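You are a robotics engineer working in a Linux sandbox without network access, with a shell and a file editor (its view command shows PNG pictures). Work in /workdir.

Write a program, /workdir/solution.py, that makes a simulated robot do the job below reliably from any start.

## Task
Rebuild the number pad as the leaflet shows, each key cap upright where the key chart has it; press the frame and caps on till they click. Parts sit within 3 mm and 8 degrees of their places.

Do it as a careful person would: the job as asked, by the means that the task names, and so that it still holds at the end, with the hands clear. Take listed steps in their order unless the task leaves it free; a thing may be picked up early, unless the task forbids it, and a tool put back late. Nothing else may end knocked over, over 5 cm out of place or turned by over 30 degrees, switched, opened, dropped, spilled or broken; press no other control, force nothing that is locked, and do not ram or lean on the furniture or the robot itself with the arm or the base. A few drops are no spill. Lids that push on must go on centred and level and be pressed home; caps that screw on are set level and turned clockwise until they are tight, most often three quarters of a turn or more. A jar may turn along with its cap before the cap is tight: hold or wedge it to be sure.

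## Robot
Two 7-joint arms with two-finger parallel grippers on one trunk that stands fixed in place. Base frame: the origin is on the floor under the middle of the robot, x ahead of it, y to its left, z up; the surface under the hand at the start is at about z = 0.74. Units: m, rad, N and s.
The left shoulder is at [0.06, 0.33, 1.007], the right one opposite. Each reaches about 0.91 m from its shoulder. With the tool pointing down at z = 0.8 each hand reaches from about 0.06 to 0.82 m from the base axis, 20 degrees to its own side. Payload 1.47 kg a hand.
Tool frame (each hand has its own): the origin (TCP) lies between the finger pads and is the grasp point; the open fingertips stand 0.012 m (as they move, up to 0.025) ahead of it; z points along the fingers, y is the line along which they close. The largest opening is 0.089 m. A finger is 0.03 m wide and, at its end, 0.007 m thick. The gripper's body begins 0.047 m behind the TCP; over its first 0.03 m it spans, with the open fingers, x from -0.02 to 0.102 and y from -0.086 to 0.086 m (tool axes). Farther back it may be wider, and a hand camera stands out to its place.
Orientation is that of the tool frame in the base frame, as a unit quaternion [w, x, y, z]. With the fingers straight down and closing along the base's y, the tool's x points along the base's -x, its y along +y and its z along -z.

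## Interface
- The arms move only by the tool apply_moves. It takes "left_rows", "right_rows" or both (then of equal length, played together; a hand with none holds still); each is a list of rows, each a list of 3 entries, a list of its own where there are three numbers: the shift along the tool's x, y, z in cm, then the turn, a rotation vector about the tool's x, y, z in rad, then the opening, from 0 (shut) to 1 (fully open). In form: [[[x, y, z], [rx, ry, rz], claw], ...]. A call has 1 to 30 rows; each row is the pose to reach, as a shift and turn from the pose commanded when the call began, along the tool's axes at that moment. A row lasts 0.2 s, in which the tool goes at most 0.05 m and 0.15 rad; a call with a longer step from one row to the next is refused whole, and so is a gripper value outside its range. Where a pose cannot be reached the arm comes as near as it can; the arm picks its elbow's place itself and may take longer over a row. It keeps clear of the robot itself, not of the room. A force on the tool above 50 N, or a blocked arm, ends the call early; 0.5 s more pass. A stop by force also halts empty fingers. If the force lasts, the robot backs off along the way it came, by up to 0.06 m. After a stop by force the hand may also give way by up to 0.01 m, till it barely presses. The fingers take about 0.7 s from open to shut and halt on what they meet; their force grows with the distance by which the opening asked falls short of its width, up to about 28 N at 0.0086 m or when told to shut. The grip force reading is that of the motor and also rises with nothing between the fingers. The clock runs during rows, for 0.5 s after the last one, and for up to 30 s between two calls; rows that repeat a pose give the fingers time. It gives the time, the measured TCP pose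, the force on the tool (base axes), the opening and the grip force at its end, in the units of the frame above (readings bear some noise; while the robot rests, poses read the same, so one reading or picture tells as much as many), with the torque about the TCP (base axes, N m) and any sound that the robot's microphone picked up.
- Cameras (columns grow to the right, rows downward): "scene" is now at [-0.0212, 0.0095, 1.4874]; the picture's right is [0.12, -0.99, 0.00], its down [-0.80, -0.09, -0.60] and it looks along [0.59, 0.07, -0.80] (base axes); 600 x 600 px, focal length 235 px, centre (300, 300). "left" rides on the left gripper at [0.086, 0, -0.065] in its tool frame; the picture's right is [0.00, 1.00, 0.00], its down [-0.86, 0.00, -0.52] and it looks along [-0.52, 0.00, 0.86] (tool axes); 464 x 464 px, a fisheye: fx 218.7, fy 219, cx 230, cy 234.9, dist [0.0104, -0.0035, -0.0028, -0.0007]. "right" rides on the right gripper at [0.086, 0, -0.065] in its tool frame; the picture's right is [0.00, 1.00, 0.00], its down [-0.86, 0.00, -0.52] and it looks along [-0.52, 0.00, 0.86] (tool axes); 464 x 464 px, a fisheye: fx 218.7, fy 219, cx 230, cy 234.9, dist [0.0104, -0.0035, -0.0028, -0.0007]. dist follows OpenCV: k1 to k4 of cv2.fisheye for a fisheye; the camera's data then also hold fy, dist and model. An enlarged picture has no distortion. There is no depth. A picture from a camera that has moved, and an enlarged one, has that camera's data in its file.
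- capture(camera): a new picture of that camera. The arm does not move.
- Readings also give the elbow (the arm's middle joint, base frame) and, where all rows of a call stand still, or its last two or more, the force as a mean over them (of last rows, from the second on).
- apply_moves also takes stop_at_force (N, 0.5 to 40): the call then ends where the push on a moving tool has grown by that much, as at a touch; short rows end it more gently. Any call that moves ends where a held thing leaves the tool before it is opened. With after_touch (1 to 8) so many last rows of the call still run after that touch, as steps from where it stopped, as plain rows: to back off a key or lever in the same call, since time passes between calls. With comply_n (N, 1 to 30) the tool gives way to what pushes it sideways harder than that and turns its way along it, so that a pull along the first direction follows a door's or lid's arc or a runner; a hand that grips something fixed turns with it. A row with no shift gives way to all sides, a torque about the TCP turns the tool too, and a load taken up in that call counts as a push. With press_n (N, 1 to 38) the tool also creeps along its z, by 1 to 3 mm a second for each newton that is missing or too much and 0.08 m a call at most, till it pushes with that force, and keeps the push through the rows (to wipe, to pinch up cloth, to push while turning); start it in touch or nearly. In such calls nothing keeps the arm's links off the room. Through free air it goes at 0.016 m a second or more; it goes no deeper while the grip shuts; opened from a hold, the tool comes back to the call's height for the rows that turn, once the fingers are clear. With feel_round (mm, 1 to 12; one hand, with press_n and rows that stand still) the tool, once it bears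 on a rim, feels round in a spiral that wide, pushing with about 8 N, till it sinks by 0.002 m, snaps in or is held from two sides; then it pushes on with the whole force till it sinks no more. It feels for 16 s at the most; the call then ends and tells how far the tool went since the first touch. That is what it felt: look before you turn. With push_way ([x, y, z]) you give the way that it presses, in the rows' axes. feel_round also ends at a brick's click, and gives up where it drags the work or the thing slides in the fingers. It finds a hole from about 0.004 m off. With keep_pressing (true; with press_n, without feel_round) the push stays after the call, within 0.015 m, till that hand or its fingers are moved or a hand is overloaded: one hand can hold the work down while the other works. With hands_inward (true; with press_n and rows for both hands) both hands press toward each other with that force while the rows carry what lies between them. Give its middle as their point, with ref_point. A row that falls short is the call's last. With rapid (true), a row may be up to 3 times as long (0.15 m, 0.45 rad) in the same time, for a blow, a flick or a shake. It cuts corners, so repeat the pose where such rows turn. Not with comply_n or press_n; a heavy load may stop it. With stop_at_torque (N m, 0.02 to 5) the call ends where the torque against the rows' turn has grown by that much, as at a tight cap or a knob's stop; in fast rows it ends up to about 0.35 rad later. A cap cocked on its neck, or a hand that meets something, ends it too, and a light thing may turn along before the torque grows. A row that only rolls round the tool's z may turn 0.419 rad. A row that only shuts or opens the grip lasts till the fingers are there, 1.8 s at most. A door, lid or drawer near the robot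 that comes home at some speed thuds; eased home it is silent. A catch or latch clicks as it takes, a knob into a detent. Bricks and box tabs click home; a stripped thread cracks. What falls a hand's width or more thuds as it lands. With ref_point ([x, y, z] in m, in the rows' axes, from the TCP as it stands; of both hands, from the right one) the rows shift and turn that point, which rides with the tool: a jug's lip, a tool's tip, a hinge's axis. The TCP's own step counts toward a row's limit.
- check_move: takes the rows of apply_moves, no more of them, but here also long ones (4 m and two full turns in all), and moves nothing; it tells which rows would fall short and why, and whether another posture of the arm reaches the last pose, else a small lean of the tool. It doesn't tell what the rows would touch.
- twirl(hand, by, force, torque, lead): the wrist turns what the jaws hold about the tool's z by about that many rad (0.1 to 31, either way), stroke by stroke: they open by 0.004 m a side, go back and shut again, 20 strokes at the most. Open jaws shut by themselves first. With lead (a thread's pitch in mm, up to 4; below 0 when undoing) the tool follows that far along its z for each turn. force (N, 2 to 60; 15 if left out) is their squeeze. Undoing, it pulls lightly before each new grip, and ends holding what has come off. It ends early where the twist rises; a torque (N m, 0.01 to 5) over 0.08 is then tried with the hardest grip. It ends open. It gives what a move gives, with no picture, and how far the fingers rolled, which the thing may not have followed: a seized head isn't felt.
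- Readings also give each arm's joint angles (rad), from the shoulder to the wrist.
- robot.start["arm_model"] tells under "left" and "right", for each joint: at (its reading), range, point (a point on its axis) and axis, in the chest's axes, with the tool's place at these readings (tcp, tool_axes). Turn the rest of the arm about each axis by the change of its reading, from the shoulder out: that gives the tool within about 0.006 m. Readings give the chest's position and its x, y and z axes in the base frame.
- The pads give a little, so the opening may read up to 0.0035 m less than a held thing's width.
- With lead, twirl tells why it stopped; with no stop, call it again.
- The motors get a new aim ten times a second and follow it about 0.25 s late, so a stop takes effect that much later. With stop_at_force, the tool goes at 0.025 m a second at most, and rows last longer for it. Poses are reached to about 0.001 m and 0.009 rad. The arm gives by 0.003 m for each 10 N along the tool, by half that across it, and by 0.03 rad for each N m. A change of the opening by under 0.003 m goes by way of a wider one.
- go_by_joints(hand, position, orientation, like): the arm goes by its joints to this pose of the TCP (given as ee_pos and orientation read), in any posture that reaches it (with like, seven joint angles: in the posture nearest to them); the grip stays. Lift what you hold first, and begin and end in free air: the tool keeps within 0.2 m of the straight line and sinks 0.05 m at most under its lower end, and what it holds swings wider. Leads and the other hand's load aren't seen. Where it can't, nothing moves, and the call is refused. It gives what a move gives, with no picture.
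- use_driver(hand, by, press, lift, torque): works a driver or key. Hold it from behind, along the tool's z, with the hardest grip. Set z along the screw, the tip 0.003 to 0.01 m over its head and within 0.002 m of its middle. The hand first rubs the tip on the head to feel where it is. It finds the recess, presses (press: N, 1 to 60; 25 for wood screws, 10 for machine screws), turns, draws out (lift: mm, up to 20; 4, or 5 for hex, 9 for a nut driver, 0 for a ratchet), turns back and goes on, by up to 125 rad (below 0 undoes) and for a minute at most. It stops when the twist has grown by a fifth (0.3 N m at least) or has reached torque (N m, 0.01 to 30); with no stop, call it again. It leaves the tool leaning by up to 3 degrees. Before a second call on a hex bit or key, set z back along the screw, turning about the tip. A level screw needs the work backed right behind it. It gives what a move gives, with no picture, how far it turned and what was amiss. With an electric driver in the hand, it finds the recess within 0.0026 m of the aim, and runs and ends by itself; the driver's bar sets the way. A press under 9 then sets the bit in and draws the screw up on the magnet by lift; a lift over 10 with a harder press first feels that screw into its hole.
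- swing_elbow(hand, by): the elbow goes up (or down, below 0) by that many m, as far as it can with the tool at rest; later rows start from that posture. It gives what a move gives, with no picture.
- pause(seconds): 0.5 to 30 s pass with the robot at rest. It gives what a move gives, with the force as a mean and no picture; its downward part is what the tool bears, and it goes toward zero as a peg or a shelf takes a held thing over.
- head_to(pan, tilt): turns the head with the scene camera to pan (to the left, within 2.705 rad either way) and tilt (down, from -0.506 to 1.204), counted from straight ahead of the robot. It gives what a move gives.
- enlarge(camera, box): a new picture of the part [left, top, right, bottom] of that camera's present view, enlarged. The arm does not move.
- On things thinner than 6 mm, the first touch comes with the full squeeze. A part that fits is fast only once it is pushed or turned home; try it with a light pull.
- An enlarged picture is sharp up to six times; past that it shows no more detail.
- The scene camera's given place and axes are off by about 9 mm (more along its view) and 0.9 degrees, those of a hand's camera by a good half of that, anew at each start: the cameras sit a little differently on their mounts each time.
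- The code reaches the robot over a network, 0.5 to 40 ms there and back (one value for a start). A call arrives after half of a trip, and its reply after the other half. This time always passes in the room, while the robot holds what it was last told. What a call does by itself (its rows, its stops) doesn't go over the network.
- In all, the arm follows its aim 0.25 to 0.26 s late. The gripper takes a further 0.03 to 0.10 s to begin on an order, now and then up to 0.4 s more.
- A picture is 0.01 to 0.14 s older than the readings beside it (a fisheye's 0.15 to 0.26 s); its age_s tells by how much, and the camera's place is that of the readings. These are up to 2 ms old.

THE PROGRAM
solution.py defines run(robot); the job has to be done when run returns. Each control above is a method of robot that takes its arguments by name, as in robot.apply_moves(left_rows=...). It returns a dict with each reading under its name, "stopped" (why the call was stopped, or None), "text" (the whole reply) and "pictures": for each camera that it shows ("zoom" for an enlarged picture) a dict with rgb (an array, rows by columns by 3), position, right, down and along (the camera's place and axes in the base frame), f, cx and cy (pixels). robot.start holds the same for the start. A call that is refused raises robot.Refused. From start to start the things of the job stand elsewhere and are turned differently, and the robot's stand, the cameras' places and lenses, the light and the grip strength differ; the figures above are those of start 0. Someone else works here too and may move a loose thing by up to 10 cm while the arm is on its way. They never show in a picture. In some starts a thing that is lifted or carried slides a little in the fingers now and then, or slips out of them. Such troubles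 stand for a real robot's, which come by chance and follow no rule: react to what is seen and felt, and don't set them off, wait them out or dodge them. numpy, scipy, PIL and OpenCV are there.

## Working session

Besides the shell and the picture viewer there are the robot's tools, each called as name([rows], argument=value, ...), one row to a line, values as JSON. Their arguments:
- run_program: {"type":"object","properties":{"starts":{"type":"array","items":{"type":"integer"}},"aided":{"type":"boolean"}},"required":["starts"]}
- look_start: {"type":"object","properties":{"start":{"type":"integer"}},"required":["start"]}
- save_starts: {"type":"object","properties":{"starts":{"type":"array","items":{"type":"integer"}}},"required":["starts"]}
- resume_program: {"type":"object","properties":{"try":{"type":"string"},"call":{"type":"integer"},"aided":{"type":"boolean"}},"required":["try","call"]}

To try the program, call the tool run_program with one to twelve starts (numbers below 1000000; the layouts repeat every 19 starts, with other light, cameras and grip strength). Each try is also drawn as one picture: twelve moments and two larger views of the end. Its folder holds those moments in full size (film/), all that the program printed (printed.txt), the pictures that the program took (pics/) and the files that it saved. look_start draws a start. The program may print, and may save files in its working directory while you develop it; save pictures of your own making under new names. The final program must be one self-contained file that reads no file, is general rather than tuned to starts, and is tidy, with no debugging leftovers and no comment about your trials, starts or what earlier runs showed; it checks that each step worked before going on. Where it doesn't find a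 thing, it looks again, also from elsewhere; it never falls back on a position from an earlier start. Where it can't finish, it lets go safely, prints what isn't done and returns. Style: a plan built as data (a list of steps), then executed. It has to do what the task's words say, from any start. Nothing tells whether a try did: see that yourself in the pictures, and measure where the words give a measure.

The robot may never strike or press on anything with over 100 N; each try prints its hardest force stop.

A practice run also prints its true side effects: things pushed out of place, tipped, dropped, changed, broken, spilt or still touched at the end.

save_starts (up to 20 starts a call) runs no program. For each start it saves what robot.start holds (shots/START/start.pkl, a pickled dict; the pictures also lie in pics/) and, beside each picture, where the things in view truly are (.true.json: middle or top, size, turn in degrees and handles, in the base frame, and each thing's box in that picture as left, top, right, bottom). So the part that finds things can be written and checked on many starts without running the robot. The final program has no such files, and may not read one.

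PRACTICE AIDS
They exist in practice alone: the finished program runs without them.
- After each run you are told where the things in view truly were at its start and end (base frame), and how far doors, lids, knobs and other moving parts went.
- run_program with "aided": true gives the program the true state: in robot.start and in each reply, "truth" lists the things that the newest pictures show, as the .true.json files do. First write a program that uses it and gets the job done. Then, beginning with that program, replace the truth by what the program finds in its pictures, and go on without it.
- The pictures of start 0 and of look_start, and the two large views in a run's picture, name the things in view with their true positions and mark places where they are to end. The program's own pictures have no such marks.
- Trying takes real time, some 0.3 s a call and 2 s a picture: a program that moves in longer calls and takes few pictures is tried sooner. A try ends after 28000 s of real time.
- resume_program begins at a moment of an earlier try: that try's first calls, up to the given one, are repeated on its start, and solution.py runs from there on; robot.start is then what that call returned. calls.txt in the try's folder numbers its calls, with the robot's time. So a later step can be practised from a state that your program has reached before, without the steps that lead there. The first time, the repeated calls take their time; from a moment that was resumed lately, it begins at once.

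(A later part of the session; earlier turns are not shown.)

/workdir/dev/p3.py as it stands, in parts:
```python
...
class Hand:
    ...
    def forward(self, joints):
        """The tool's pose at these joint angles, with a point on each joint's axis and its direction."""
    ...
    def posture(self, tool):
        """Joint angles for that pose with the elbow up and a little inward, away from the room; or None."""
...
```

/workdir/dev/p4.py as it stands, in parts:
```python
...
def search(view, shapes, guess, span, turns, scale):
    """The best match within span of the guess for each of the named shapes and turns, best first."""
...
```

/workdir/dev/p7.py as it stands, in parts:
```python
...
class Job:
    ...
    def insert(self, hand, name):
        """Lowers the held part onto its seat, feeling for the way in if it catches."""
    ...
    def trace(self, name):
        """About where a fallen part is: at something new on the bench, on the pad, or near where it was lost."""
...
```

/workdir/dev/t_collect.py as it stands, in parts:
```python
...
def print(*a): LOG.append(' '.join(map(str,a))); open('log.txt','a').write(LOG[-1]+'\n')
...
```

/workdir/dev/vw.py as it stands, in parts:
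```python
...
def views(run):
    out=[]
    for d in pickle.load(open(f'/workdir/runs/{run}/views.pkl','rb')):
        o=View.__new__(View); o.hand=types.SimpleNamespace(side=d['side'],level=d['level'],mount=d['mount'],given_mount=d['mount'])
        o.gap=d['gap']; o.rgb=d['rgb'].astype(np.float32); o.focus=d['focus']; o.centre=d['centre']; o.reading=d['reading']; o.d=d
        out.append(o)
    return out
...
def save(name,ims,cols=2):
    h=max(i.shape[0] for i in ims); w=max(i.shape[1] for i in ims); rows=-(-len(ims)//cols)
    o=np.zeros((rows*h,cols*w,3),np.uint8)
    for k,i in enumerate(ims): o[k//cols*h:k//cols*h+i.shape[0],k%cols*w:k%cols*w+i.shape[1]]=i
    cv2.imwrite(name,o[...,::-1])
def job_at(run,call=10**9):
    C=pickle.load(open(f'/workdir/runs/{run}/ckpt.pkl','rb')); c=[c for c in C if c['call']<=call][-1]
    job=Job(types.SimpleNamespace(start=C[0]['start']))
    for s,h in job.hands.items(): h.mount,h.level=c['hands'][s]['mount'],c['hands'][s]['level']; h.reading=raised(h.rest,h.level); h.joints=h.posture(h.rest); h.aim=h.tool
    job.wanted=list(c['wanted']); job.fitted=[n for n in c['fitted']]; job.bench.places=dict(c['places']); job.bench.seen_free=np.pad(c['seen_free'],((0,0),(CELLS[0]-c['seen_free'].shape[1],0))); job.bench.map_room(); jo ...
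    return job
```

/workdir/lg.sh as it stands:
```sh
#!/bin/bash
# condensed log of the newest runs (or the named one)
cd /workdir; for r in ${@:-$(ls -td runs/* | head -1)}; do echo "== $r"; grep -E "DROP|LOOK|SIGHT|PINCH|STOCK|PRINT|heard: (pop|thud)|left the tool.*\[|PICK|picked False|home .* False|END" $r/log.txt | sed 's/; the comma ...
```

```bash
cd /workdir; ./lg.sh runs/028_start63 | grep -v PICK | cut -c1-160 | head -90
```

```text
== runs/028_start63
  26.0 #20   STOCK missing [] odd 0
 169.0 #129   STOCK missing [] odd 6
 258.4 #203 DROP board big [ 32.6 -31.1]
 263.5 #208 PRINT Trouble while trying to set the switch board on the case's pegs: forced drop.
 318.0 #255   STOCK missing [] odd 10
 335.1 #271   LOOK board 4 views size [160. 160.] score -0.30 [19.7 32.2 88.5] tilt 55 err [ 29.7 -23.2  75.5] true tilt 0
 354.4 #287   LOOK board 4 views size [60. 60.] score 0.38 [ 57.4 -24.4  22.5] tilt 26 err [ 6.7 -2.3  3.5] true tilt 25
 354.4 #287   SIGHT board False
 374.1 #294   picked False gap 70.5
 390.2 #310   LOOK board 4 views size [60. 60.] score 0.57 [ 55.4 -30.3  22.2] tilt 23 err [1.1 0.4 3.2] true tilt 25
 390.2 #310   SIGHT board False
 411.9 #320     apply_moves STOP stopped in row 3 (right hand): the held thing left the tool []
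 411.9 #320 PRINT Trouble while trying to set the switch board on the case's pegs: the right hand did not get to where it was going.
 599.7 #449   STOCK missing ['3'] odd 75
 628.9 #468   LOOK board 4 views size [160. 160.] score -0.24 [ -7.  -11.3  47.8] tilt 60 err [-10.    8.9  34.8] true tilt 0
 656.3 #487   LOOK board 4 views size [60. 60.] score 0.32 [ 58.7 -29.4  21.4] tilt 20 err [1.6 2.2 3.4] true tilt 23
 656.3 #487   SIGHT board False
 678.4 #499   picked False gap 70.0
 696.5 #515   LOOK board 4 views size [60. 60.] score 0.65 [ 60.9 -31.8  21.2] tilt 25 err [-1.1  0.3  3.2] true tilt 23
 696.5 #515   SIGHT board False
 712.2 #523   picked False gap 70.0
 728.5 #539   LOOK board 4 views size [60. 60.] score 0.66 [ 60.8 -29.2  21.1] tilt 22 err [1.5 0.1 3.1] true tilt 23
 728.5 #539   SIGHT board False
 775.0 #574   LOOK board 4 views size [60. 60.] score 0.85 [  47.7 -192.5    9.1] tilt 0 err [ 1.3 -1.9  3.1] true tilt 0
 775.0 #574   SIGHT board True
 844.9 #614   STOCK missing [] odd 7
 900.2 #663 DROP frame big [ 7.4 -9.7]
 905.2 #668 PRINT Trouble while trying to press the frame on: forced drop.
 979.6 #713   STOCK missing [] odd 8
1002.2 #732   LOOK frame 4 views size [160. 160.] score 0.06 [ 1.7 -3.6 35.7] tilt 0 err [-3.7 -1.  12.7] true tilt 0
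1027.6 #748   LOOK frame 4 views size [60. 60.] score 1.04 [ 24.9 -10.4  38.7] tilt 21 err [ 1.5 -1.1 -1.3] true tilt 23
1027.6 #748   SIGHT frame False
1079.1 #785   LOOK frame 4 views size [60. 60.] score 0.91 [-139.6   -7.3   12.5] tilt 0 err [0.1 0.5 0.5] true tilt 0
1079.1 #785   SIGHT frame True
1148.1 #826   STOCK missing [] odd 11
1295.3 #953     go_by_joints STOP stopped (right hand): the held thing left the tool ['heard: thud']
1295.3 #953 PRINT Trouble while trying to press on the cap 9: the right arm stopped (right hand): the held thing left the tool.
1343.6 #991   STOCK missing [] odd 4
1352.2 #997   LOOK 9 0 views size [60. 60.] score 0.00 [-203.4 -460.     6.5] tilt 0 err [-285.1  170.2    0.5] true tilt 0
1372.5 #1016   LOOK 9 4 views size [60. 60.] score -0.38 [-496.7 -147.8    9.5] tilt 110 err [  7.6 413.9   3.5] true tilt 0
1372.5 #1016   LOOK 9 0 views size [60. 60.] score 0.00 [-332.1 -502.6    6.5] tilt 0 err [-310.   303.5    0.5] true tilt 0
1398.3 #1035   LOOK 9 4 views size [116.2 218.2] score 0.42 [ -46.  -105.     7.7] tilt 8 err [ 0.5 -0.5  1.7] true tilt 0
1423.0 #1051   LOOK 9 4 views size [60. 60.] score 0.72 [ -46.5 -105.9    6.7] tilt 1 err [-0.4  0.1  0.7] true tilt 0
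1423.0 #1051   SIGHT 9 True
1476.0 #1088   STOCK missing [] odd 8
1605.0 #1195     go_by_joints STOP stopped (right hand): the held thing left the tool []
1605.0 #1195 PRINT Trouble while trying to press on the cap 5: the right arm stopped (right hand): the held thing left the tool.
1733.5 #1309   STOCK missing ['5'] odd 66
1766.4 #1333   LOOK 5 4 views size [60. 60.] score 0.55 [193.7  43.7   8.4] tilt 103 err [ 0.4  0.  -0.6] true tilt 106
1786.3 #1349   LOOK 5 4 views size [60. 60.] score 0.55 [193.2  43.8   8.4] tilt 104 err [ 0.6  0.4 -0.6] true tilt 106
1786.3 #1349   SIGHT 5 False
1786.3 #1349   PINCH 5 right cost 5.6 open 28 lean -0.25 lay 1.05 then tilt 29 spot [ 640. -190.]
1820.8 #1368 PRINT Trouble while trying to press on the cap 5: the right hand did not get to where it was going.
1869.2 #1409   STOCK missing [] odd 9
1898.2 #1434   LOOK 5 4 views size [60. 60.] score -0.37 [-496.7 -147.6    9.5] tilt 109 err [  8.1 414.    3.5] true tilt 0
1898.2 #1434   LOOK 5 0 views size [60. 60.] score 0.00 [-247.7 -473.4    6.5] tilt 0 err [-292.3  216.2    0.5] true tilt 0
1898.2 #1434   LOOK 5 0 views size [60. 60.] score 0.00 [-279.9 -466.7    6.5] tilt 0 err [-281.2  247.3    0.5] true tilt 0
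1898.2 #1434   LOOK 5 0 views size [60. 60.] score 0.00 [-296.3 -495.9    6.5] tilt 0 err [-307.9  267.4    0.5] true tilt 0
1923.8 #1453   LOOK 5 4 views size [116.2 218.2] score 0.06 [-4.2 71.8 50.8] tilt 23 err [14.1  2.4 12.8] true tilt 0
1952.5 #1474   LOOK 5 4 views size [160. 160.] score 0.02 [-5.2 81.5 54.3] tilt 73 err [23.9  2.1 16.3] true tilt 0
1982.1 #1495   LOOK 5 4 views size [60. 60.] score 0.00 [-7.5 73.7 49.9] tilt 6 err [16.5  5.4 11.9] true tilt 0
1982.1 #1495 PRINT Trouble while trying to press on the cap 5: nothing is seen of 5.
2029.9 #1528   STOCK missing [] odd 6
2038.5 #1534   LOOK 5 0 views size [60. 60.] score 0.00 [-199.2 -485.3    6.5] tilt 0 err [-310.7  169.4    0.5] true tilt 0
2061.1 #1553   LOOK 5 4 views size [60. 60.] score -0.34 [-495.9 -147.7    9.7] tilt 111 err [  7.7 413.1   3.7] true tilt 0
2061.1 #1553   LOOK 5 0 views size [60. 60.] score 0.00 [-245.5 -490.9    6.5] tilt 0 err [-310.   216.     0.5] true tilt 0
2085.7 #1570   LOOK 5 4 views size [60. 60.] score -0.84 [-451.  -365.6    9.1] tilt 99 err [-158.2  402.9    3.1] true tilt 0
2112.1 #1589   LOOK 5 4 views size [116.2 218.2] score 0.06 [-3.3 74.  49.5] tilt 0 err [16.2  1.1 11.5] true tilt 0
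2142.5 #1610   LOOK 5 4 views size [160. 160.] score 0.00 [23.2 55.4 50.7] tilt 3 err [-2.8 -3.6 12.7] true tilt 0
2173.1 #1631   LOOK 5 4 views size [60. 60.] score -0.03 [-7.8 73.2 50.2] tilt 10 err [16.   5.7 12.2] true tilt 0
2173.1 #1631 PRINT Trouble while trying to press on the cap 5: nothing is seen of 5.
2216.7 #1664   STOCK missing [] odd 6
2225.6 #1670   LOOK 5 0 views size [60. 60.] score 0.00 [-181.3 -468.4    6.5] tilt 0 err [-296.2  149.8    0.5] true tilt 0
2246.7 #1689   LOOK 5 4 views size [60. 60.] score -0.33 [-495.8 -147.5    9.5] tilt 107 err [  8.1 413.2   3.5] true tilt 0
2246.7 #1689   LOOK 5 0 views size [60. 60.] score 0.00 [-249.3 -484.1    6.5] tilt 0 err [-302.6  219.3    0.5] true tilt 0
2246.7 #1689   LOOK 5 0 views size [60. 60.] score 0.00 [-280.8 -497.     6.5] tilt 0 err [-311.2  252.3    0.5] true tilt 0
2272.2 #1708   LOOK 5 4 views size [116.2 218.2] score 0.06 [-3.9 71.7 50.6] tilt 23 err [14.   2.2 12.6] true tilt 0
2301.2 #1729   LOOK 5 4 views size [160. 160.] score 0.01 [24.  55.6 51.2] tilt 9 err [-2.7 -4.2 13.2] true tilt 0
2331.4 #1750   LOOK 5 4 views size [60. 60.] score 0.00 [-7.4 73.7 49.8] tilt 5 err [16.4  5.5 11.8] true tilt 0
2331.4 #1750 PRINT Trouble while trying to press on the cap 5: nothing is seen of 5.
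2380.8 #1783   STOCK missing [] odd 6
2389.4 #1789   LOOK 5 0 views size [60. 60.] score 0.00 [-200.  -458.3    6.5] tilt 0 err [-284.2  166.6    0.5] true tilt 0
2412.0 #1808   LOOK 5 4 views size [60. 60.] score -0.40 [-495.9 -147.2    9.5] tilt 109 err [  7.8 413.2   3.5] true tilt 0
2436.7 #1825   LOOK 5 4 views size [60. 60.] score 0.00 [-424.9 -419.5   13.9] tilt 70 err [-215.6  384.2    7.9] true tilt 0
2436.7 #1825   LOOK 5 0 views size [60. 60.] score 0.00 [-308.9 -491.6    6.5] tilt 0 err [-302.5  279.     0.5] true tilt 0
2462.8 #1844   LOOK 5 4 views size [116.2 218.2] score 0.06 [-3.5 74.2 49.7] tilt 1 err [16.2  1.4 11.7] true tilt 0
2491.9 #1865   LOOK 5 4 views size [160. 160.] score 0.00 [-29.6  93.8  55.9] tilt 57 err [36.1  5.7 17.9] true tilt 0
2521.5 #1886   LOOK 5 4 views size [60. 60.] score -0.01 [-7.5 73.6 50.3] tilt 7 err [16.1  5.5 12.3] true tilt 0
2521.5 #1886 PRINT Trouble while trying to press on the cap 5: nothing is seen of 5.
```

```bash
cd /workdir; grep -E "DROP|LOOK|SIGHT|PINCH|STOCK|PRINT|STOP" runs/028_start68/log.txt | grep -v "has grown\|touch" | cut -c1-190 | head -90; cat dev/tr.py; cat dev/vw.py
```

```text
  26.8 #20   STOCK missing [] odd 0
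  39.9 #27     apply_moves STOP stopped in row 19 (left hand): the force on the tool changed by as much as was asked; the commanded pose now l []
  56.2 #38     apply_moves STOP stopped in row 18 (right hand): the force on the tool changed by as much as was asked; the commanded pose now  []
 167.6 #126   STOCK missing [] odd 5
 200.7 #152     apply_moves STOP stopped in row 13 (left hand): the force on the tool changed by as much as was asked; the commanded pose now l []
 236.1 #181     apply_moves STOP stopped in row 20 (left hand): the force on the tool changed by as much as was asked; the commanded pose now l ['heard: snap']
 269.3 #209 DROP 7 seat [-12.8  58.1]
 273.9 #214 PRINT Trouble while trying to press on the cap 7: forced drop.
 409.6 #314   STOCK missing ['7'] odd 49
 443.2 #335   LOOK 7 4 views size [60. 60.] score 0.00 [336.3 265.5  14.1] tilt 66 err [-90.5 342.5   8.1] true tilt 0
 455.4 #340     go_by_joints STOP stopped (right hand): the arm was blocked (forearm on something outside); the commanded pose is now the measur []
 455.4 #340 PRINT Trouble while trying to press on the cap 7: the right arm stopped (right hand): the arm was blocked (forearm on something outside); the commanded pose is now the measured o
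 606.9 #441   STOCK missing ['7'] odd 53
 638.5 #461   LOOK 7 4 views size [60. 60.] score -0.85 [147.2 223.3  11.1] tilt 85 err [-62.1 151.    5.1] true tilt 0
 663.4 #477   LOOK 7 4 views size [60. 60.] score -0.86 [184.6 159.9  10.9] tilt 88 err [  3.9 183.6   4.9] true tilt 0
 688.0 #493   LOOK 7 4 views size [60. 60.] score -0.86 [217.7 215.   10.3] tilt 92 err [-48.6 220.7   4.3] true tilt 0
 713.4 #510   LOOK 7 4 views size [60. 60.] score 0.00 [134.  364.7  13.6] tilt 63 err [-157.   195.2    7.6] true tilt 0
 738.7 #528   LOOK 7 4 views size [116.2 218.2] score 0.96 [10.8 45.5 34. ] tilt 41 err [ 0.3 -0.1 -0. ] true tilt 34
 764.3 #544   LOOK 7 4 views size [60. 60.] score 0.98 [10.6 45.9 33.5] tilt 33 err [-0.1 -0.2 -0.5] true tilt 34
 764.3 #544   SIGHT 7 False
 764.3 #544   PINCH 7 left cost 5.0 open 28 lean 0.25 lay 0.80 then tilt 1 spot [540. 140.]
 817.2 #577   LOOK 7 4 views size [60. 60.] score 0.70 [92.4 35.1  6.7] tilt 1 err [-0.3  0.5  0.7] true tilt 0
 817.2 #577   SIGHT 7 True
 884.7 #610   STOCK missing [] odd 4
 912.5 #634     apply_moves STOP stopped in row 10 (left hand): the force on the tool changed by as much as was asked; the commanded pose now l []
 924.1 #645     apply_moves STOP stopped in row 11 (left hand): the force on the tool changed by as much as was asked; the commanded pose now l ['heard: snap']
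 951.7 #669 DROP 8 seat [-7.  64.2]
 956.6 #674 PRINT Trouble while trying to press on the cap 8: forced drop.
1113.8 #771   STOCK missing ['8'] odd 47
1143.9 #791   LOOK 8 4 views size [60. 60.] score 0.00 [114.6 267.6  12.6] tilt 93 err [-108.8  121.8    6.6] true tilt 0
1157.5 #797     go_by_joints STOP stopped (right hand): the arm was blocked; the commanded pose is now the measured one []
1157.5 #797 PRINT Trouble while trying to press on the cap 8: the right arm stopped (right hand): the arm was blocked; the commanded pose is now the measured one.
1289.5 #893   STOCK missing ['8'] odd 49
1320.5 #913   LOOK 8 4 views size [60. 60.] score 0.00 [269.2 156.3  10.2] tilt 114 err [ 13.7 267.6   4.2] true tilt 0
1345.7 #929   LOOK 8 4 views size [60. 60.] score -0.86 [213.9 153.8  10.9] tilt 89 err [ 12.1 212.2   4.9] true tilt 0
1372.1 #947   LOOK 8 4 views size [60. 60.] score 0.00 [-106.2  303.9   14. ] tilt 59 err [-105.9   60.9    8. ] true tilt 0
1397.0 #963   LOOK 8 4 views size [60. 60.] score 0.00 [-29.1 318.6  12.4] tilt 51 err [-122.9   28.9    6.4] true tilt 0
1423.5 #981   LOOK 8 4 views size [116.2 218.2] score 0.31 [-6.2 65.2 50.8] tilt 129 err [-0.6  0.3  0.8] true tilt 4
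1449.9 #997   LOOK 8 4 views size [60. 60.] score 0.40 [-6.8 65.1 50.5] tilt 13 err [-0.5 -0.3  0.5] true tilt 4
1449.9 #997   SIGHT 8 False
1449.9 #997   PINCH 8 left cost 3.4 open 28 lean 0.00 lay -0.05 then tilt 10 spot [480. -50.]
1471.1 #1009     apply_moves STOP stopped in row 7 (left hand): the force on the tool changed by as much as was asked; the commanded pose now li []
1500.9 #1036   LOOK 8 4 views size [60. 60.] score 0.68 [-99.8  81.5   6.6] tilt 1 err [-0.6  0.1  0.6] true tilt 0
1500.9 #1036   SIGHT 8 True
1562.2 #1075   STOCK missing [] odd 7
1588.0 #1098     apply_moves STOP stopped in row 10 (left hand): the force on the tool changed by as much as was asked; the commanded pose now l []
1598.4 #1107     apply_moves STOP stopped in row 12 (left hand): the force on the tool changed by as much as was asked; the commanded pose now l ['heard: snap']
1648.4 #1150     apply_moves STOP stopped in row 9 (left hand): the force on the tool changed by as much as was asked; the commanded pose now li []
1657.8 #1158     apply_moves STOP stopped in row 11 (left hand): the force on the tool changed by as much as was asked; the commanded pose now l ['heard: snap']
1686.3 #1184 PRINT Trouble while trying to press on the cap 4: 4 is not where it was.
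1738.6 #1224   STOCK missing [] odd 8
1790.2 #1264     apply_moves STOP stopped in row 12 (right hand): the force on the tool changed by as much as was asked; the commanded pose now  ['heard: snap']
1825.8 #1296     apply_moves STOP stopped in row 11 (right hand): the force on the tool changed by as much as was asked; the commanded pose now  ['heard: snap']
1867.1 #1329     apply_moves STOP stopped in row 10 (right hand): the force on the tool changed by as much as was asked; the commanded pose now  ['heard: snap']
1891.9 #1346 DROP 1 seat [-25.1   5.1]
1898.6 #1351 PRINT Trouble while trying to press on the cap 1: forced drop.
2001.9 #1445   STOCK missing ['1'] odd 49
2030.5 #1465   LOOK 1 4 views size [60. 60.] score 0.00 [111.7 256.4  13.6] tilt 79 err [-50.5 165.    7.6] true tilt 0
2055.9 #1481   LOOK 1 4 views size [60. 60.] score -0.87 [206.6 237.7  10.7] tilt 86 err [-24.9 258.4   4.7] true tilt 0
2081.4 #1497   LOOK 1 4 views size [60. 60.] score -0.85 [185.  206.2   8.7] tilt 100 err [-135.1  176.5  -29.3] true tilt 0
2108.3 #1515   LOOK 1 4 views size [60. 60.] score 0.00 [-63.9 328.4  13.8] tilt 62 err [-135.1   -4.7    7.8] true tilt 0
2133.9 #1533   LOOK 1 4 views size [116.2 218.2] score 0.99 [ -8.3 -12.2  34.6] tilt 19 err [-0.3 -0.2  0.6] true tilt 23
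2159.7 #1549   LOOK 1 4 views size [60. 60.] score 0.98 [ -8.6 -12.1  34.1] tilt 23 err [-0.5 -0.5  0.1] true tilt 23
2159.7 #1549   SIGHT 1 False
2159.7 #1549   PINCH 1 left cost 6.1 open 34 lean -0.25 lay 0.15 then tilt 2 spot [590. 140.]
2181.6 #1560     apply_moves STOP stopped in row 7 (left hand): the force on the tool changed by as much as was asked; the commanded pose now li []
2204.2 #1580   LOOK 1 4 views size [60. 60.] score 0.73 [ 94.9 -18.1   6.6] tilt 1 err [0.1 0.2 0.6] true tilt 0
2204.2 #1580   SIGHT 1 True
2245.7 #1613   STOCK missing [] odd 10
2290.7 #1648     apply_moves STOP stopped in row 12 (left hand): the force on the tool changed by as much as was asked; the commanded pose now l ['heard: snap']
2333.7 #1688     apply_moves STOP stopped in row 12 (right hand): the force on the tool changed by as much as was asked; the commanded pose now  ['heard: snap']
2356.0 #1707 DROP 3 seat [38.2  6.3]
2360.8 #1712 PRINT Trouble while trying to press on the cap 3: forced drop.
2451.5 #1808   STOCK missing ['3'] odd 52
2480.1 #1828   LOOK 3 4 views size [60. 60.] score -0.86 [166.3 236.4   8.7] tilt 102 err [-26.8 217.7   2.7] true tilt 0
2507.1 #1846   LOOK 3 4 views size [60. 60.] score 0.00 [-75.6 310.   10.6] tilt 140 err [-117.8  -18.2    4.6] true tilt 0
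2507.1 #1846   LOOK 3 0 views size [60. 60.] score 0.00 [ 92.3 396.1   6.5] tilt 0 err [-191.5  155.5    0.5] true tilt 0
2520.2 #1852     go_by_joints STOP stopped (right hand): the arm was blocked (forearm on something outside); the commanded pose is now the measur []
2520.2 #1852 PRINT Trouble while trying to press on the cap 3: the right arm stopped (right hand): the arm was blocked (forearm on something outside); the commanded pose is now the measured 
2606.8 #1942   STOCK missing ['3'] odd 50
2634.0 #1962   LOOK 3 4 views size [60. 60.] score -0.86 [214.8 197.5   9.7] tilt 83 err [-124.4  205.3  -28.3] true tilt 0
2659.6 #1978   LOOK 3 4 views size [60. 60.] score -0.86 [218.2 178.2   9.5] tilt 92 err [-104.9  207.2  -28.5] true tilt 0
2685.0 #1994   LOOK 3 4 views size [60. 60.] score -0.86 [277.3 249.3  10.3] tilt 78 err [-171.5  271.4  -27.7] true tilt 0
2711.4 #2012   LOOK 3 4 views size [60. 60.] score 0.00 [-16.2 330.   14. ] tilt 58 err [-133.4   42.5    8. ] true tilt 0
2736.7 #2030   LOOK 3 4 views size [116.2 218.2] score 0.37 [36.5  7.5 37.6] tilt 3 err [-0.9 -0.3 -0.4] true tilt 0
2761.1 #2046   LOOK 3 4 views size [60. 60.] score 0.30 [36.8  6.3 37.5] tilt 1 err [ 0.3 -0.2 -0.5] true tilt 0
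2761.1 #2046   SIGHT 3 False
2761.1 #2046   PINCH 3 left cost 3.4 open 31 lean 0.00 lay 0.00 then tilt 1 spot [560. 140.]
2782.7 #2059     apply_moves STOP stopped in row 7 (left hand): the force on the tool changed by as much as was asked; the commanded pose now li []
2806.1 #2079   LOOK 3 4 views size [60. 60.] score 0.71 [96.6 15.3  6.6] tilt 0 err [-0.3  0.2  0.6] true tilt 0
"""tr.py RUN FIRST LAST: condensed trace"""
import sys,re
run,a,b=sys.argv[1],int(sys.argv[2]),int(sys.argv[3]); side='left'
logs={}
for l in open(f'/workdir/runs/{run}/log.txt'):
    m=re.match(r'\s*\S+ #(\d+) (.*)',l)
    if m and 'STOP' not in l: logs.setdefault(int(m[1]),[]).append(m[2].strip()[:140])
for l in open(f'/workdir/runs/{run}/trace.txt'):
    n=int(l.split()[0][1:]); args=l.split(' -> ')[0]
    side='right' if 'right' in args else 'left' if 'left' in args else side
    if a<=n<=b:
        f=dict(x.split(': ',1) for x in l.split(' -> ')[1].strip().split(' | ') if ': ' in x)
        if 'enlarge' not in args and 'pause' not in args or 'heard' in f:
            print(re.sub(r"'|_rows|apply_moves|left|right|_at_force|position: ",'',args)[:90],side[0],f.get(side+'_ee_pos'),'F',f.get(side+'_wrist_force'),'g',f.get(side+'_finger_gap'),f.get('heard',''),*[k[:17]+v[:22] for k,v in f.items() if k.startswith('stopped')])
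        for x in logs.get(n,[]): print('      >',x)
"""offline helpers for views.pkl of debug runs"""
import pickle,types,json,glob,sys
import numpy as np,cv2
from off import layers
g=layers('p1','p2','p3','p4','p5','p5b','p6','p7'); globals().update({k:v for k,v in g.items() if not k.startswith('__')})
np.set_printoptions(precision=2,suppress=True,linewidth=200)
def six(M): return np.r_[M[:3,3]*1000,np.degrees(turn_of(M))]
def views(run):
    out=[]
    for d in pickle.load(open(f'/workdir/runs/{run}/views.pkl','rb')):
        o=View.__new__(View); o.hand=types.SimpleNamespace(side=d['side'],level=d['level'],mount=d['mount'],given_mount=d['mount'])
        o.gap=d['gap']; o.rgb=d['rgb'].astype(np.float32); o.focus=d['focus']; o.centre=d['centre']; o.reading=d['reading']; o.d=d
        out.append(o)
    return out
def truth(start):
    t=json.load(open(f'/workdir/shots/{start%19}/pics/000_scene.true.json')); t=t.get('things',t)
    return {n:lying(*x['centre'][:2],np.radians(x['yaw'])) for n,x in zip(['case','board','frame']+KEYS,t)}
def overlay(v,items,scale=2):
    im=cv2.resize(v.rgb.astype(np.uint8),None,fx=scale,fy=scale,interpolation=cv2.INTER_CUBIC)
    for shape,P,col in items:
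        pts,_=shape.edges(mapped(inv(P),v.camera[:3,3])); l=mapped(inv(v.camera)@P,pts)
        for p in (l[:,:2]/l[:,2:]*v.focus+v.centre+0.5)*scale-0.5: cv2.circle(im,tuple(np.round(p*16).astype(int)),16,col,-1,cv2.LINE_AA,4)
    return im
def save(name,ims,cols=2):
    h=max(i.shape[0] for i in ims); w=max(i.shape[1] for i in ims); rows=-(-len(ims)//cols)
    o=np.zeros((rows*h,cols*w,3),np.uint8)
    for k,i in enumerate(ims): o[k//cols*h:k//cols*h+i.shape[0],k%cols*w:k%cols*w+i.shape[1]]=i
    cv2.imwrite(name,o[...,::-1])
def job_at(run,call=10**9):
    C=pickle.load(open(f'/workdir/runs/{run}/ckpt.pkl','rb')); c=[c for c in C if c['call']<=call][-1]
    job=Job(types.SimpleNamespace(start=C[0]['start']))
    for s,h in job.hands.items(): h.mount,h.level=c['hands'][s]['mount'],c['hands'][s]['level']; h.reading=raised(h.rest,h.level); h.joints=h.posture(h.rest); h.aim=h.tool
    job.wanted=list(c['wanted']); job.fitted=[n for n in c['fitted']]; job.bench.places=dict(c['places']); job.bench.seen_free=np.pad(c['seen_free'],((0,0),(CELLS[0]-c['seen_free'].shape[1],0))); job.bench.map_room(); job.bench.shapes['case']=pad_with(tuple(job.fitted))
    return job
```

```bash
cd /workdir; python3 dev/tr.py 028_start63 1355 1372 | cut -c1-200; grep -E "^#(1363|1364|1365|1366|1367|1368) " runs/028_start63/trace.txt | grep -o "^#[0-9]*\|right_joint angles: [^|]*" | paste - -; grep -E "^#1368 " runs/028_start63/trace.txt | cut -c1-900
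```

```text
#1355  {: (1, [-0.03, -0.04, 0.0], [0.001, -0.0, -0.0], 0.317)} r [0.6269, -0.1769, 0.7907] F [-0.1, 0.1, -0.1] g 0.0279 
      > align off [-0.9  0.3  0.7]
#1356  {: (11, [0.47, 0.02, 2.03], [0.001, -0.0, -0.0], 0.317), stop: 4} r [0.6285, -0.1777, 0.7691] F [-0.9, -0.4, -0.7] g 0.0279 
#1357  {: (1, [0.0, 0.0, -0.0], [-0.0, 0.0, -0.0], 0.0)} r [0.6285, -0.1777, 0.7691] F [0.2, 0.1, -0.6] g 0.0173 
#1359  {: (4, [-0.81, -0.03, -3.44], [-0.003, 0.0, 0.002], 0.0)} r [0.6277, -0.1762, 0.8049] F [0.0, 0.1, 0.1] g 0.0173 
      > set down [ 640. -190.]
#1360 go_by_joints {hand: , position: [0.6276874479119386, -0.17634337649014167, 0.8606495 r [0.6273, -0.176, 0.8614] F [-0.5, 0.4, 0.7] g 0.0173 
#1361 go_by_joints {hand: , position: [0.6161040706107483, -0.26364389794776716, 0.8606822 r [0.6165, -0.2639, 0.861] F [-0.2, 0.8, 0.8] g 0.0173 
#1362 go_by_joints {hand: , position: [0.6161569339400448, -0.26365085527719695, 0.8031008 r [0.6163, -0.2635, 0.8028] F [0.0, -0.3, 0.3] g 0.0173 
#1363  {: (2, [0.0, 0.0, 5.43], [-0.0, -0.0, 0.0], 0.0)} r [0.6312, -0.2196, 0.7754] F [-0.9, 0.0, 0.3] g 0.0173 
#1364  {: (12, [-0.04, -0.04, 1.66], [0.002, 0.0, -0.001], 0.0), stop: 3} r [0.6342, -0.2054, 0.768] F [-0.6, -0.4, 1.3] g 0.0173 
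#1365  {: (1, [-0.0, 0.0, -0.0], [-0.0, -0.0, -0.0], 0.309)} r [0.6345, -0.2054, 0.768] F [0.4, 1.0, 0.8] g 0.0274 
#1367  {: (5, [-0.0, 0.0, -4.02], [-0.0, -0.0, -0.0], 0.309)} r [0.6244, -0.2382, 0.7882] F [0.7, 0.2, 0.3] g 0.0274 
#1368  {: (4, [0.0, 0.0, -13.03], [-0.0, -0.0, -0.0], 0.309)} r [0.585, -0.2959, 0.8366] F [0.0, -1.7, 0.5] g 0.0274  stopped in row 4 the arm was blocked (h
      > PRINT Trouble while trying to press on the cap 5: the right hand did not get to where it was going.
      > RECOVER
#1371  {: (1, [0.43, -0.02, -0.23], [-0.0, -0.0, -0.0], 0.309)} r [0.5843, -0.2959, 0.8393] F [0.4, 0.0, 0.6] g 0.0274 
#1372 go_by_joints {hand: , position: [0.5081786075594709, -0.2894048680973129, 0.92964467 r [0.5082, -0.2897, 0.9301] F [0.0, 0.2, 0.6] g 0.0274 
#1363	right_joint angles: [0.213, 0.726, -0.379, 1.897, 1.602, 1.218, -2.499] 
#1364	right_joint angles: [0.225, 0.749, -0.36, 1.878, 1.62, 1.203, -2.501] 
#1365	right_joint angles: [0.223, 0.749, -0.36, 1.876, 1.62, 1.203, -2.501] 
#1366	right_joint angles: [0.223, 0.749, -0.36, 1.876, 1.62, 1.203, -2.501]
#1367	right_joint angles: [0.185, 0.689, -0.393, 1.918, 1.553, 1.248, -2.496] 
#1368	right_joint angles: [0.106, 0.572, -0.48, 1.979, 1.374, 1.412, -2.475] 
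#1368 apply_moves {'right_rows': (4, [0.0, 0.0, -13.03], [-0.0, -0.0, -0.0], 0.309)} -> time: 1820.8 | left_ee_pos: [0.2804, 0.2697, 1.2007] | left_orientation: [0.002, 1.0, -0.003, 0.0] | left_wrist_force: [-0.5, -0.4, 0.8] | left_torque: [0.01, 0.03, -0.04] | left_finger_gap: 0.0886 | left_gripper_force: 0.0 | left_joint angles: [-0.709, -0.845, 0.403, 1.92, 0.333, 2.004, -0.295] | right_ee_pos: [0.585, -0.2959, 0.8366] | right_orientation: [-0.323, 0.684, 0.519, 0.397] | right_wrist_force: [0.0, -1.7, 0.5] | right_torque: [0.09, -0.04, 0.01] | right_finger_gap: 0.0274 | right_gripper_force: 0.1 | right_joint angles: [0.106, 0.572, -0.48, 1.979, 1.374, 1.412, -2.475] | right joints allow a turn about the tool's z of: [5.411, -0.524] | the right wrist leant on something, up to 57 N | hardest press of base, trunk or arm so far: 48 N | stops so far: 1 | stopped in row 4 (right hand): the 
```

```bash
cd /workdir; python3 dev/tr.py 028_start61 722 737 | cut -c1-200; grep -E "^#(72[6-9]|73[0-5]) " runs/028_start61/trace.txt | grep -o "^#[0-9]*\|right_joint angles: [^|]*" | paste - -; for n in 340 797 1852; do grep -E "^#$n " runs/028_start68/trace.txt | grep -o "position': [^]]*\|right_ee_pos[^|]*\|right_orientation[^|]*\|right_joint angles: [^|]*" | paste - - - -; done;  for n in 918 1016; do grep -E "^#$n " runs/028_start59/trace.txt | grep -o "position': [^]]*\|right_ee_pos[^|]*\|right_orientation[^|]*\|right_joint angles: [^|]*" | paste - - - -; done
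```

```text
#722 go_by_joints {hand: , position: [0.520712749341497, -0.08791603562622437, 0.854110899 r [0.5205, -0.0879, 0.8541] F [0.5, -0.4, -0.7] g 0.0886 
#723  {: (2, [1.41, 0.0, 5.51], [-0.0, 0.0, -0.0], 0.396)} r [0.521, -0.087, 0.7981] F [0.0, 0.1, 0.0] g 0.0347 
#724  {: (2, [0.35, 0.01, 1.19], [0.0, -0.001, -0.0], 0.396)} r [0.5199, -0.0888, 0.7853] F [0.6, -0.2, -0.4] g 0.0347 
#725  {: (1, [-0.04, -0.04, 0.01], [-0.0, -0.001, -0.001], 0.396)} r [0.5208, -0.088, 0.7853] F [0.3, 0.3, 0.2] g 0.0347 
#726  {: (9, [0.39, 0.01, 1.57], [-0.001, -0.001, -0.0], 0.396), stop: 4} r [0.52, -0.0877, 0.769] F [-0.2, -0.9, -0.6] g 0.0347 
#727  {: (1, [0.0, -0.0, 0.0], [0.0, 0.0, -0.0], 0.0)} r [0.52, -0.0877, 0.7692] F [0.3, 0.1, 0.5] g 0.0249 
#729  {: (4, [-0.86, -0.05, -3.39], [0.001, 0.004, -0.0], 0.0)} r [0.5206, -0.0884, 0.8038] F [-0.2, -0.5, -0.7] g 0.0249 
      > set down [ 510. -120.]
#730 go_by_joints {hand: , position: [0.5206810206347435, -0.08834711146026092, 0.83056805 r [0.5202, -0.0881, 0.8308] F [-0.1, 0.7, 0.6] g 0.0249 
#732  {: (25, [10.49, -0.98, -2.6], [-1.145, 0.232, 2.69], 0.0)} r [0.5288, -0.1738, 0.8308] F [-0.3, 0.6, -0.4] g 0.0249 
#733  {: (6, [-1.02, -1.08, -1.7], [-0.042, 0.162, 0.591], 0.0)} r [0.5288, -0.1741, 0.8307] F [-0.6, 0.4, -0.5] g 0.0249 
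      > PRINT Trouble while trying to press on the cap 9: the right hand did not get to where it was going.
      > RECOVER
#736  {: (1, [0.63, 0.43, -0.62], [0.0, -0.0, 0.0], 0.0)} r [0.5279, -0.1757, 0.84] F [-0.5, -0.4, -0.6] g 0.0249 
      > set down [ 510. -120.]
#737 go_by_joints {hand: , position: [0.5280649908534611, -0.17576430510132351, 0.83987078 r [0.5282, -0.1759, 0.84] F [-0.6, 0.4, 0.3] g 0.0249 
#726	right_joint angles: [0.789, 0.469, -0.368, 2.1, 0.728, 0.613, 1.421] 
#727	right_joint angles: [0.789, 0.468, -0.368, 2.1, 0.728, 0.613, 1.421] 
#728	right_joint angles: [0.789, 0.468, -0.368, 2.1, 0.728, 0.613, 1.421]
#729	right_joint angles: [0.822, 0.391, -0.415, 2.103, 0.635, 0.672, 1.501] 
#730	right_joint angles: [0.843, 0.33, -0.443, 2.1, 0.571, 0.719, 1.559]
#732	right_joint angles: [0.963, 1.047, -1.297, 1.916, 1.56, 1.953, 3.06] 
#733	right_joint angles: [0.965, 1.045, -1.297, 1.918, 1.559, 1.951, 3.06] 
#734	right_joint angles: [0.965, 1.045, -1.297, 1.918, 1.559, 1.951, 3.06]
#735	right_joint angles: [0.965, 1.045, -1.297, 1.918, 1.559, 1.951, 3.06]
position': [0.21120543835095018, -0.12283554517936451, 0.9806746290483523	right_ee_pos: [0.2219, -0.1332, 0.996] 	right_orientation: [-0.001, 0.464, 0.886, -0.005] 	right_joint angles: [0.412, -0.846, 0.353, 2.592, 0.264, 1.381, -1.58] 
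position': [0.1927621170976898, -0.09192732262608933, 0.9532140846984907	right_ee_pos: [0.2188, -0.1302, 1.0082] 	right_orientation: [-0.001, 0.492, 0.87, -0.001] 	right_joint angles: [0.408, -0.855, 0.354, 2.562, 0.269, 1.41, -1.51] 
position': [0.2159448633691441, -0.1241089145648161, 0.9807089561765794	right_ee_pos: [0.2239, -0.1329, 0.9922] 	right_orientation: [-0.001, 0.455, 0.89, -0.008] 	right_joint angles: [0.421, -0.829, 0.347, 2.597, 0.255, 1.365, -1.592] 
position': [0.17252085397261327, -0.5224577542219401, 0.8707999999999999	right_ee_pos: [0.1768, -0.5177, 0.8718] 	right_orientation: [0.018, 0.992, 0.126, -0.013] 	right_joint angles: [-1.304, -0.916, 0.375, 3.002, 0.304, 1.018, -1.477] 
position': [0.17291998556468266, -0.52544620424149, 0.8707999999999999	right_ee_pos: [0.1783, -0.5198, 0.8718] 	right_orientation: [0.03, 0.99, 0.138, -0.019] 	right_joint angles: [-1.295, -0.925, 0.391, 3.009, 0.302, 0.998, -1.484] 
```

```bash
cd /workdir/dev; cat > /tmp/a.py <<'E'
import sys; sys.path.insert(0,'/workdir/dev')
from vw import *
import re,glob,os
job=job_at('028_start63',200)
for side,h in job.hands.items():
    E=[];W=[];J=[]
    for run in sorted(glob.glob('/workdir/runs/026_*'))+sorted(glob.glob('/workdir/runs/024_*')):
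        if not os.path.exists(run+'/trace.txt'): continue
        for l in list(open(run+'/trace.txt'))[6:]:
            m=re.search(side+r'_joint angles: (\[[^\]]*\])',l)
            if m:
                j=np.array(eval(m[1])); J.append(j)
    J=np.unique(np.round(J,1),axis=0)
    P=np.array([h.forward(j)[1] for j in J])
    print(side,len(J),'elbow y',np.percentile(P[:,3,1],[0,1,50,99,100]),'wrist y',np.percentile(P[:,5,1],[0,1,50,99,100]),P[:,6,1].min(),P[:,6,1].max(),'j6',np.percentile(J[:,5],[0,.2,1,5]))
h=job.hands['right']
for j in ([0.412,-0.846,0.353,2.592,0.264,1.381,-1.58],[0.106,0.572,-0.48,1.979,1.374,1.412,-2.475],[-1.304,-0.916,0.375,3.002,0.304,1.018,-1.477]):
    print(np.round(h.forward(np.array(j))[1][2:],3).tolist())
print(h.forward(h.posture(h.rest))[1])
V=[v for v in views('028_start63') if 255<v.d['call']<=287]
print([(v.d['call'],v.rgb.shape,round(v.focus)) for v in V])
save('/tmp/o.png',[cv2.resize(v.rgb.astype(np.uint8),(330,330)) for v in V],4)
E
python3 /tmp/a.py; grep -n -i "refus" -m3 ../runs/026_start57/log.txt | cut -c1-400
```

```text
left 1843 elbow y [0.08 0.11 0.22 0.36 0.37] wrist y [-0.19 -0.12  0.11  0.32  0.41] -0.24244167680347192 0.4074482210122 j6 [-0.1 -0.   0.3  0.5]
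right 2616 elbow y [-0.38 -0.36 -0.21 -0.13 -0.1 ] wrist y [-0.38 -0.32 -0.1   0.09  0.12] -0.3767007953311582 0.16926395448314632 j6 [0.  0.1 0.3 0.5]
[[-0.141, -0.418, 0.461], [-0.118, -0.388, 0.498], [0.16, -0.174, 0.503], [0.16, -0.174, 0.503], [0.222, -0.132, 0.406]]
[[0.218, -0.313, 0.513], [0.259, -0.333, 0.488], [0.497, -0.468, 0.268], [0.497, -0.468, 0.268], [0.554, -0.424, 0.168]]
[[-0.001, -0.106, 0.445], [0.025, -0.13, 0.484], [0.157, -0.437, 0.376], [0.157, -0.437, 0.376], [0.18, -0.512, 0.281]]
[[ 0.06 -0.33  0.27]
 [ 0.06 -0.33  0.27]
 [-0.11 -0.19  0.46]
 [-0.07 -0.2   0.5 ]
 [ 0.21 -0.25  0.71]
 [ 0.21 -0.25  0.71]
 [ 0.28 -0.27  0.61]]Traceback (most recent call last):
  File "/tmp/a.py", line 20, in <module>
    V=[v for v in views('028_start63') if 255<v.d['call']<=287]
                  ~~~~~^^^^^^^^^^^^^^^
  File "/workdir/dev/vw.py", line 10, in views
    for d in pickle.load(open(f'/workdir/runs/{run}/views.pkl','rb')):
                         ~~~~^^^^^^^^^^^^^^^^^^^^^^^^^^^^^^^^^^^^^^^
FileNotFoundError: [Errno 2] No such file or directory: '/workdir/runs/028_start63/views.pkl'
```

View /tmp/o.png

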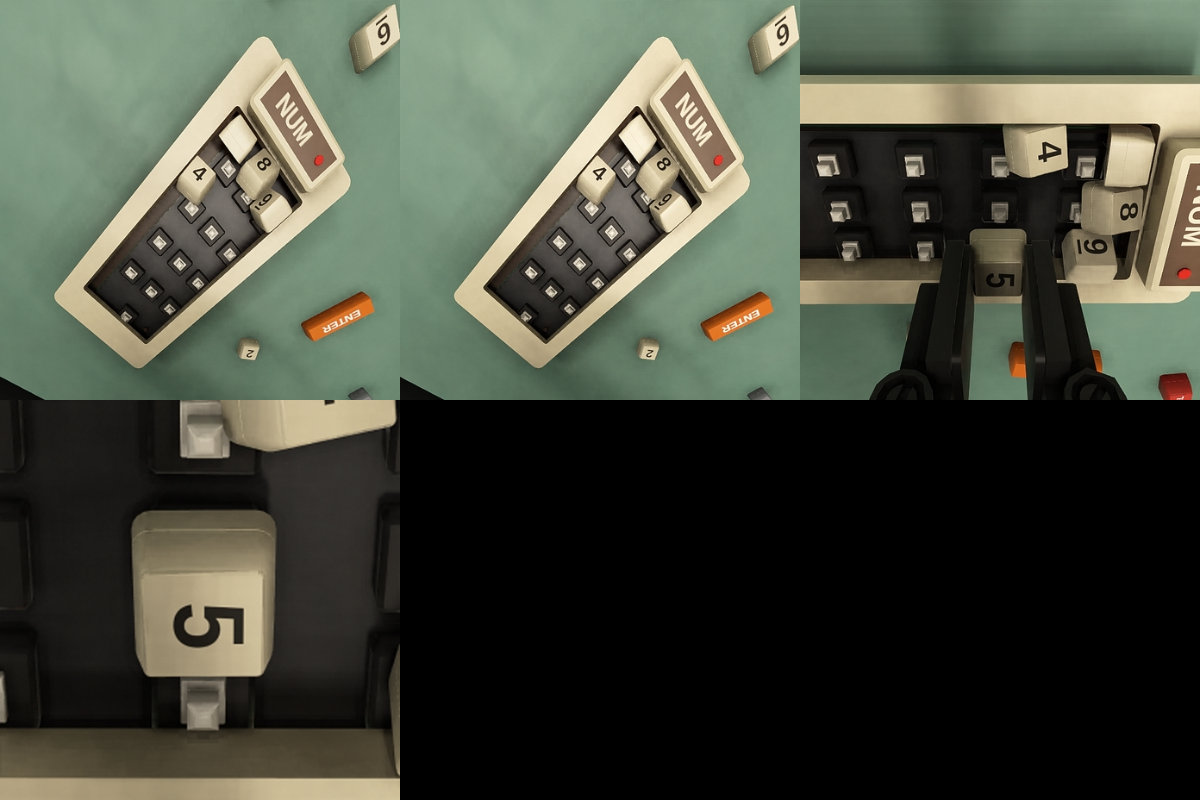

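```bash
cd /workdir/dev; ls -la ../runs/028*/; grep -E "LOOK (board|frame)|DROP (board|frame)" ../runs/028_start59/log.txt ../runs/028_start61/log.txt | cut -c20-170; grep -h "PRINT" ../runs/026_start57/log.txt | head -2 | cut -c1-500; df -h /workdir | tail -1
```

```text
../runs/028_start59/:
total 3360
drwxr-xr-x  2 agent agent    4096 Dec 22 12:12 .
drwxr-xr-x 85 agent agent    4096 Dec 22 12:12 ..
-rw-r--r--  1 agent agent   30535 Jan  1  1970 calls.txt
-rw-r--r--  1 agent agent 1498389 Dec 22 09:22 ckpt.pkl
-rw-r--r--  1 agent agent 1059954 Jan  1  1970 film.png
-rw-r--r--  1 agent agent   45388 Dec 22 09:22 log.txt
-rw-r--r--  1 agent agent    1869 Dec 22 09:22 printed.txt
-rw-r--r--  1 agent agent   98552 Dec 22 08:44 solution.py
-rw-r--r--  1 agent agent  682941 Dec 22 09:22 trace.txt

../runs/028_start61/:
total 2300
drwxr-xr-x  2 agent agent    4096 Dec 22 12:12 .
drwxr-xr-x 85 agent agent    4096 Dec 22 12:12 ..
-rw-r--r--  1 agent agent   18010 Jan  1  1970 calls.txt
-rw-r--r--  1 agent agent  697860 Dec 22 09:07 ckpt.pkl
-rw-r--r--  1 agent agent 1026662 Jan  1  1970 film.png
-rw-r--r--  1 agent agent   25776 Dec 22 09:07 log.txt
-rw-r--r--  1 agent agent    1807 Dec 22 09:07 printed.txt
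-rw-r--r--  1 agent agent   98552 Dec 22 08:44 solution.py
-rw-r--r--  1 agent agent  460572 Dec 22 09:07 trace.txt

../runs/028_start63/:
total 4228
drwxr-xr-x  2 agent agent    4096 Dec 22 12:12 .
drwxr-xr-x 85 agent agent    4096 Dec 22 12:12 ..
-rw-r--r--  1 agent agent   49915 Jan  1  1970 calls.txt
-rw-r--r--  1 agent agent 1768864 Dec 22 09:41 ckpt.pkl
-rw-r--r--  1 agent agent 1173121 Jan  1  1970 film.png
-rw-r--r--  1 agent agent   63582 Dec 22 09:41 log.txt
-rw-r--r--  1 agent agent    1268 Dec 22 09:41 printed.txt
-rw-r--r--  1 agent agent   98552 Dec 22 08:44 solution.py
-rw-r--r--  1 agent agent 1148238 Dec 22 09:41 trace.txt

../runs/028_start68/:
total 5292
drwxr-xr-x  2 agent agent    4096 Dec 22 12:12 .
drwxr-xr-x 85 agent agent    4096 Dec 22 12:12 ..
-rw-r--r--  1 agent agent   71695 Jan  1  1970 calls.txt
-rw-r--r--  1 agent agent 2562534 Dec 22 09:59 ckpt.pkl
-rw-r--r--  1 agent agent 1072108 Jan  1  1970 film.png
-rw-r--r--  1 agent agent   90175 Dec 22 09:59 log.txt
-rw-r--r--  1 agent agent    2016 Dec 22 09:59 printed.txt
-rw-r--r--  1 agent agent   98552 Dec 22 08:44 solution.py
-rw-r--r--  1 agent agent 1495872 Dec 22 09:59 trace.txt
/log.txt: 246.9 #180 DROP board big [-4.   3.3]
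/log.txt: 376.5 #281   LOOK board 4 views size [160. 160.] score -0.27 [ 6.3  2.7 41.3] tilt 33 err [-3.4 -5.5 13.3] true tilt 3
/log.txt: 395.7 #297   LOOK board 4 views size [60. 60.] score 0.29 [-0.4  7.1 31. ] tilt 6 err [ 2.7 -0.3  3. ] true tilt 3
/log.txt: 449.3 #340   LOOK board 4 views size [60. 60.] score 0.86 [-110.8 -161.3    9. ] tilt 0 err [-2.1 -0.2  3. ] true tilt 0
/log.txt: 593.1 #437 DROP frame big [ 28.4 -53.5]
/log.txt: 699.6 #514   LOOK frame 4 views size [160. 160.] score -0.25 [ 3.5 -3.4 35.7] tilt 0 err [-3.2 -3.3 12.7] true tilt 0
/log.txt: 721.3 #530   LOOK frame 4 views size [60. 60.] score 0.90 [ 28.9 -48.9  33.5] tilt 18 err [0.9 0.2 0.5] true tilt 18
/log.txt: 779.5 #573   LOOK frame 4 views size [60. 60.] score 0.95 [-106.3  -64.4   12.5] tilt 0 err [0.2 0.3 0.5] true tilt 0
/log.txt: 340.8 #249 DROP board big [-1.4 -2.2]
/log.txt: 431.4 #316   LOOK board 4 views size [160. 160.] score 0.33 [-2.1 -4.  28.7] tilt 3 err [ 0.4 -1.7 -1.3] true tilt 11
/log.txt: 450.7 #332   LOOK board 4 views size [60. 60.] score 0.50 [-2.2 -3.4 29.9] tilt 5 err [ 0.9 -1.6 -0.1] true tilt 11
/log.txt: 505.3 #369   LOOK board 4 views size [60. 60.] score 0.96 [-107.4 -115.6    9.2] tilt 0 err [-0.6 -1.9  3.2] true tilt 0
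 565.6 #460 PRINT Trouble while trying to press on the cap 6: it found no way there; nothing moved.
 569.1 #464 PRINT Trouble while trying to press on the cap 6: it found no way there; nothing moved.
/dev/vda        252G  2.2G   80G   3% /
```

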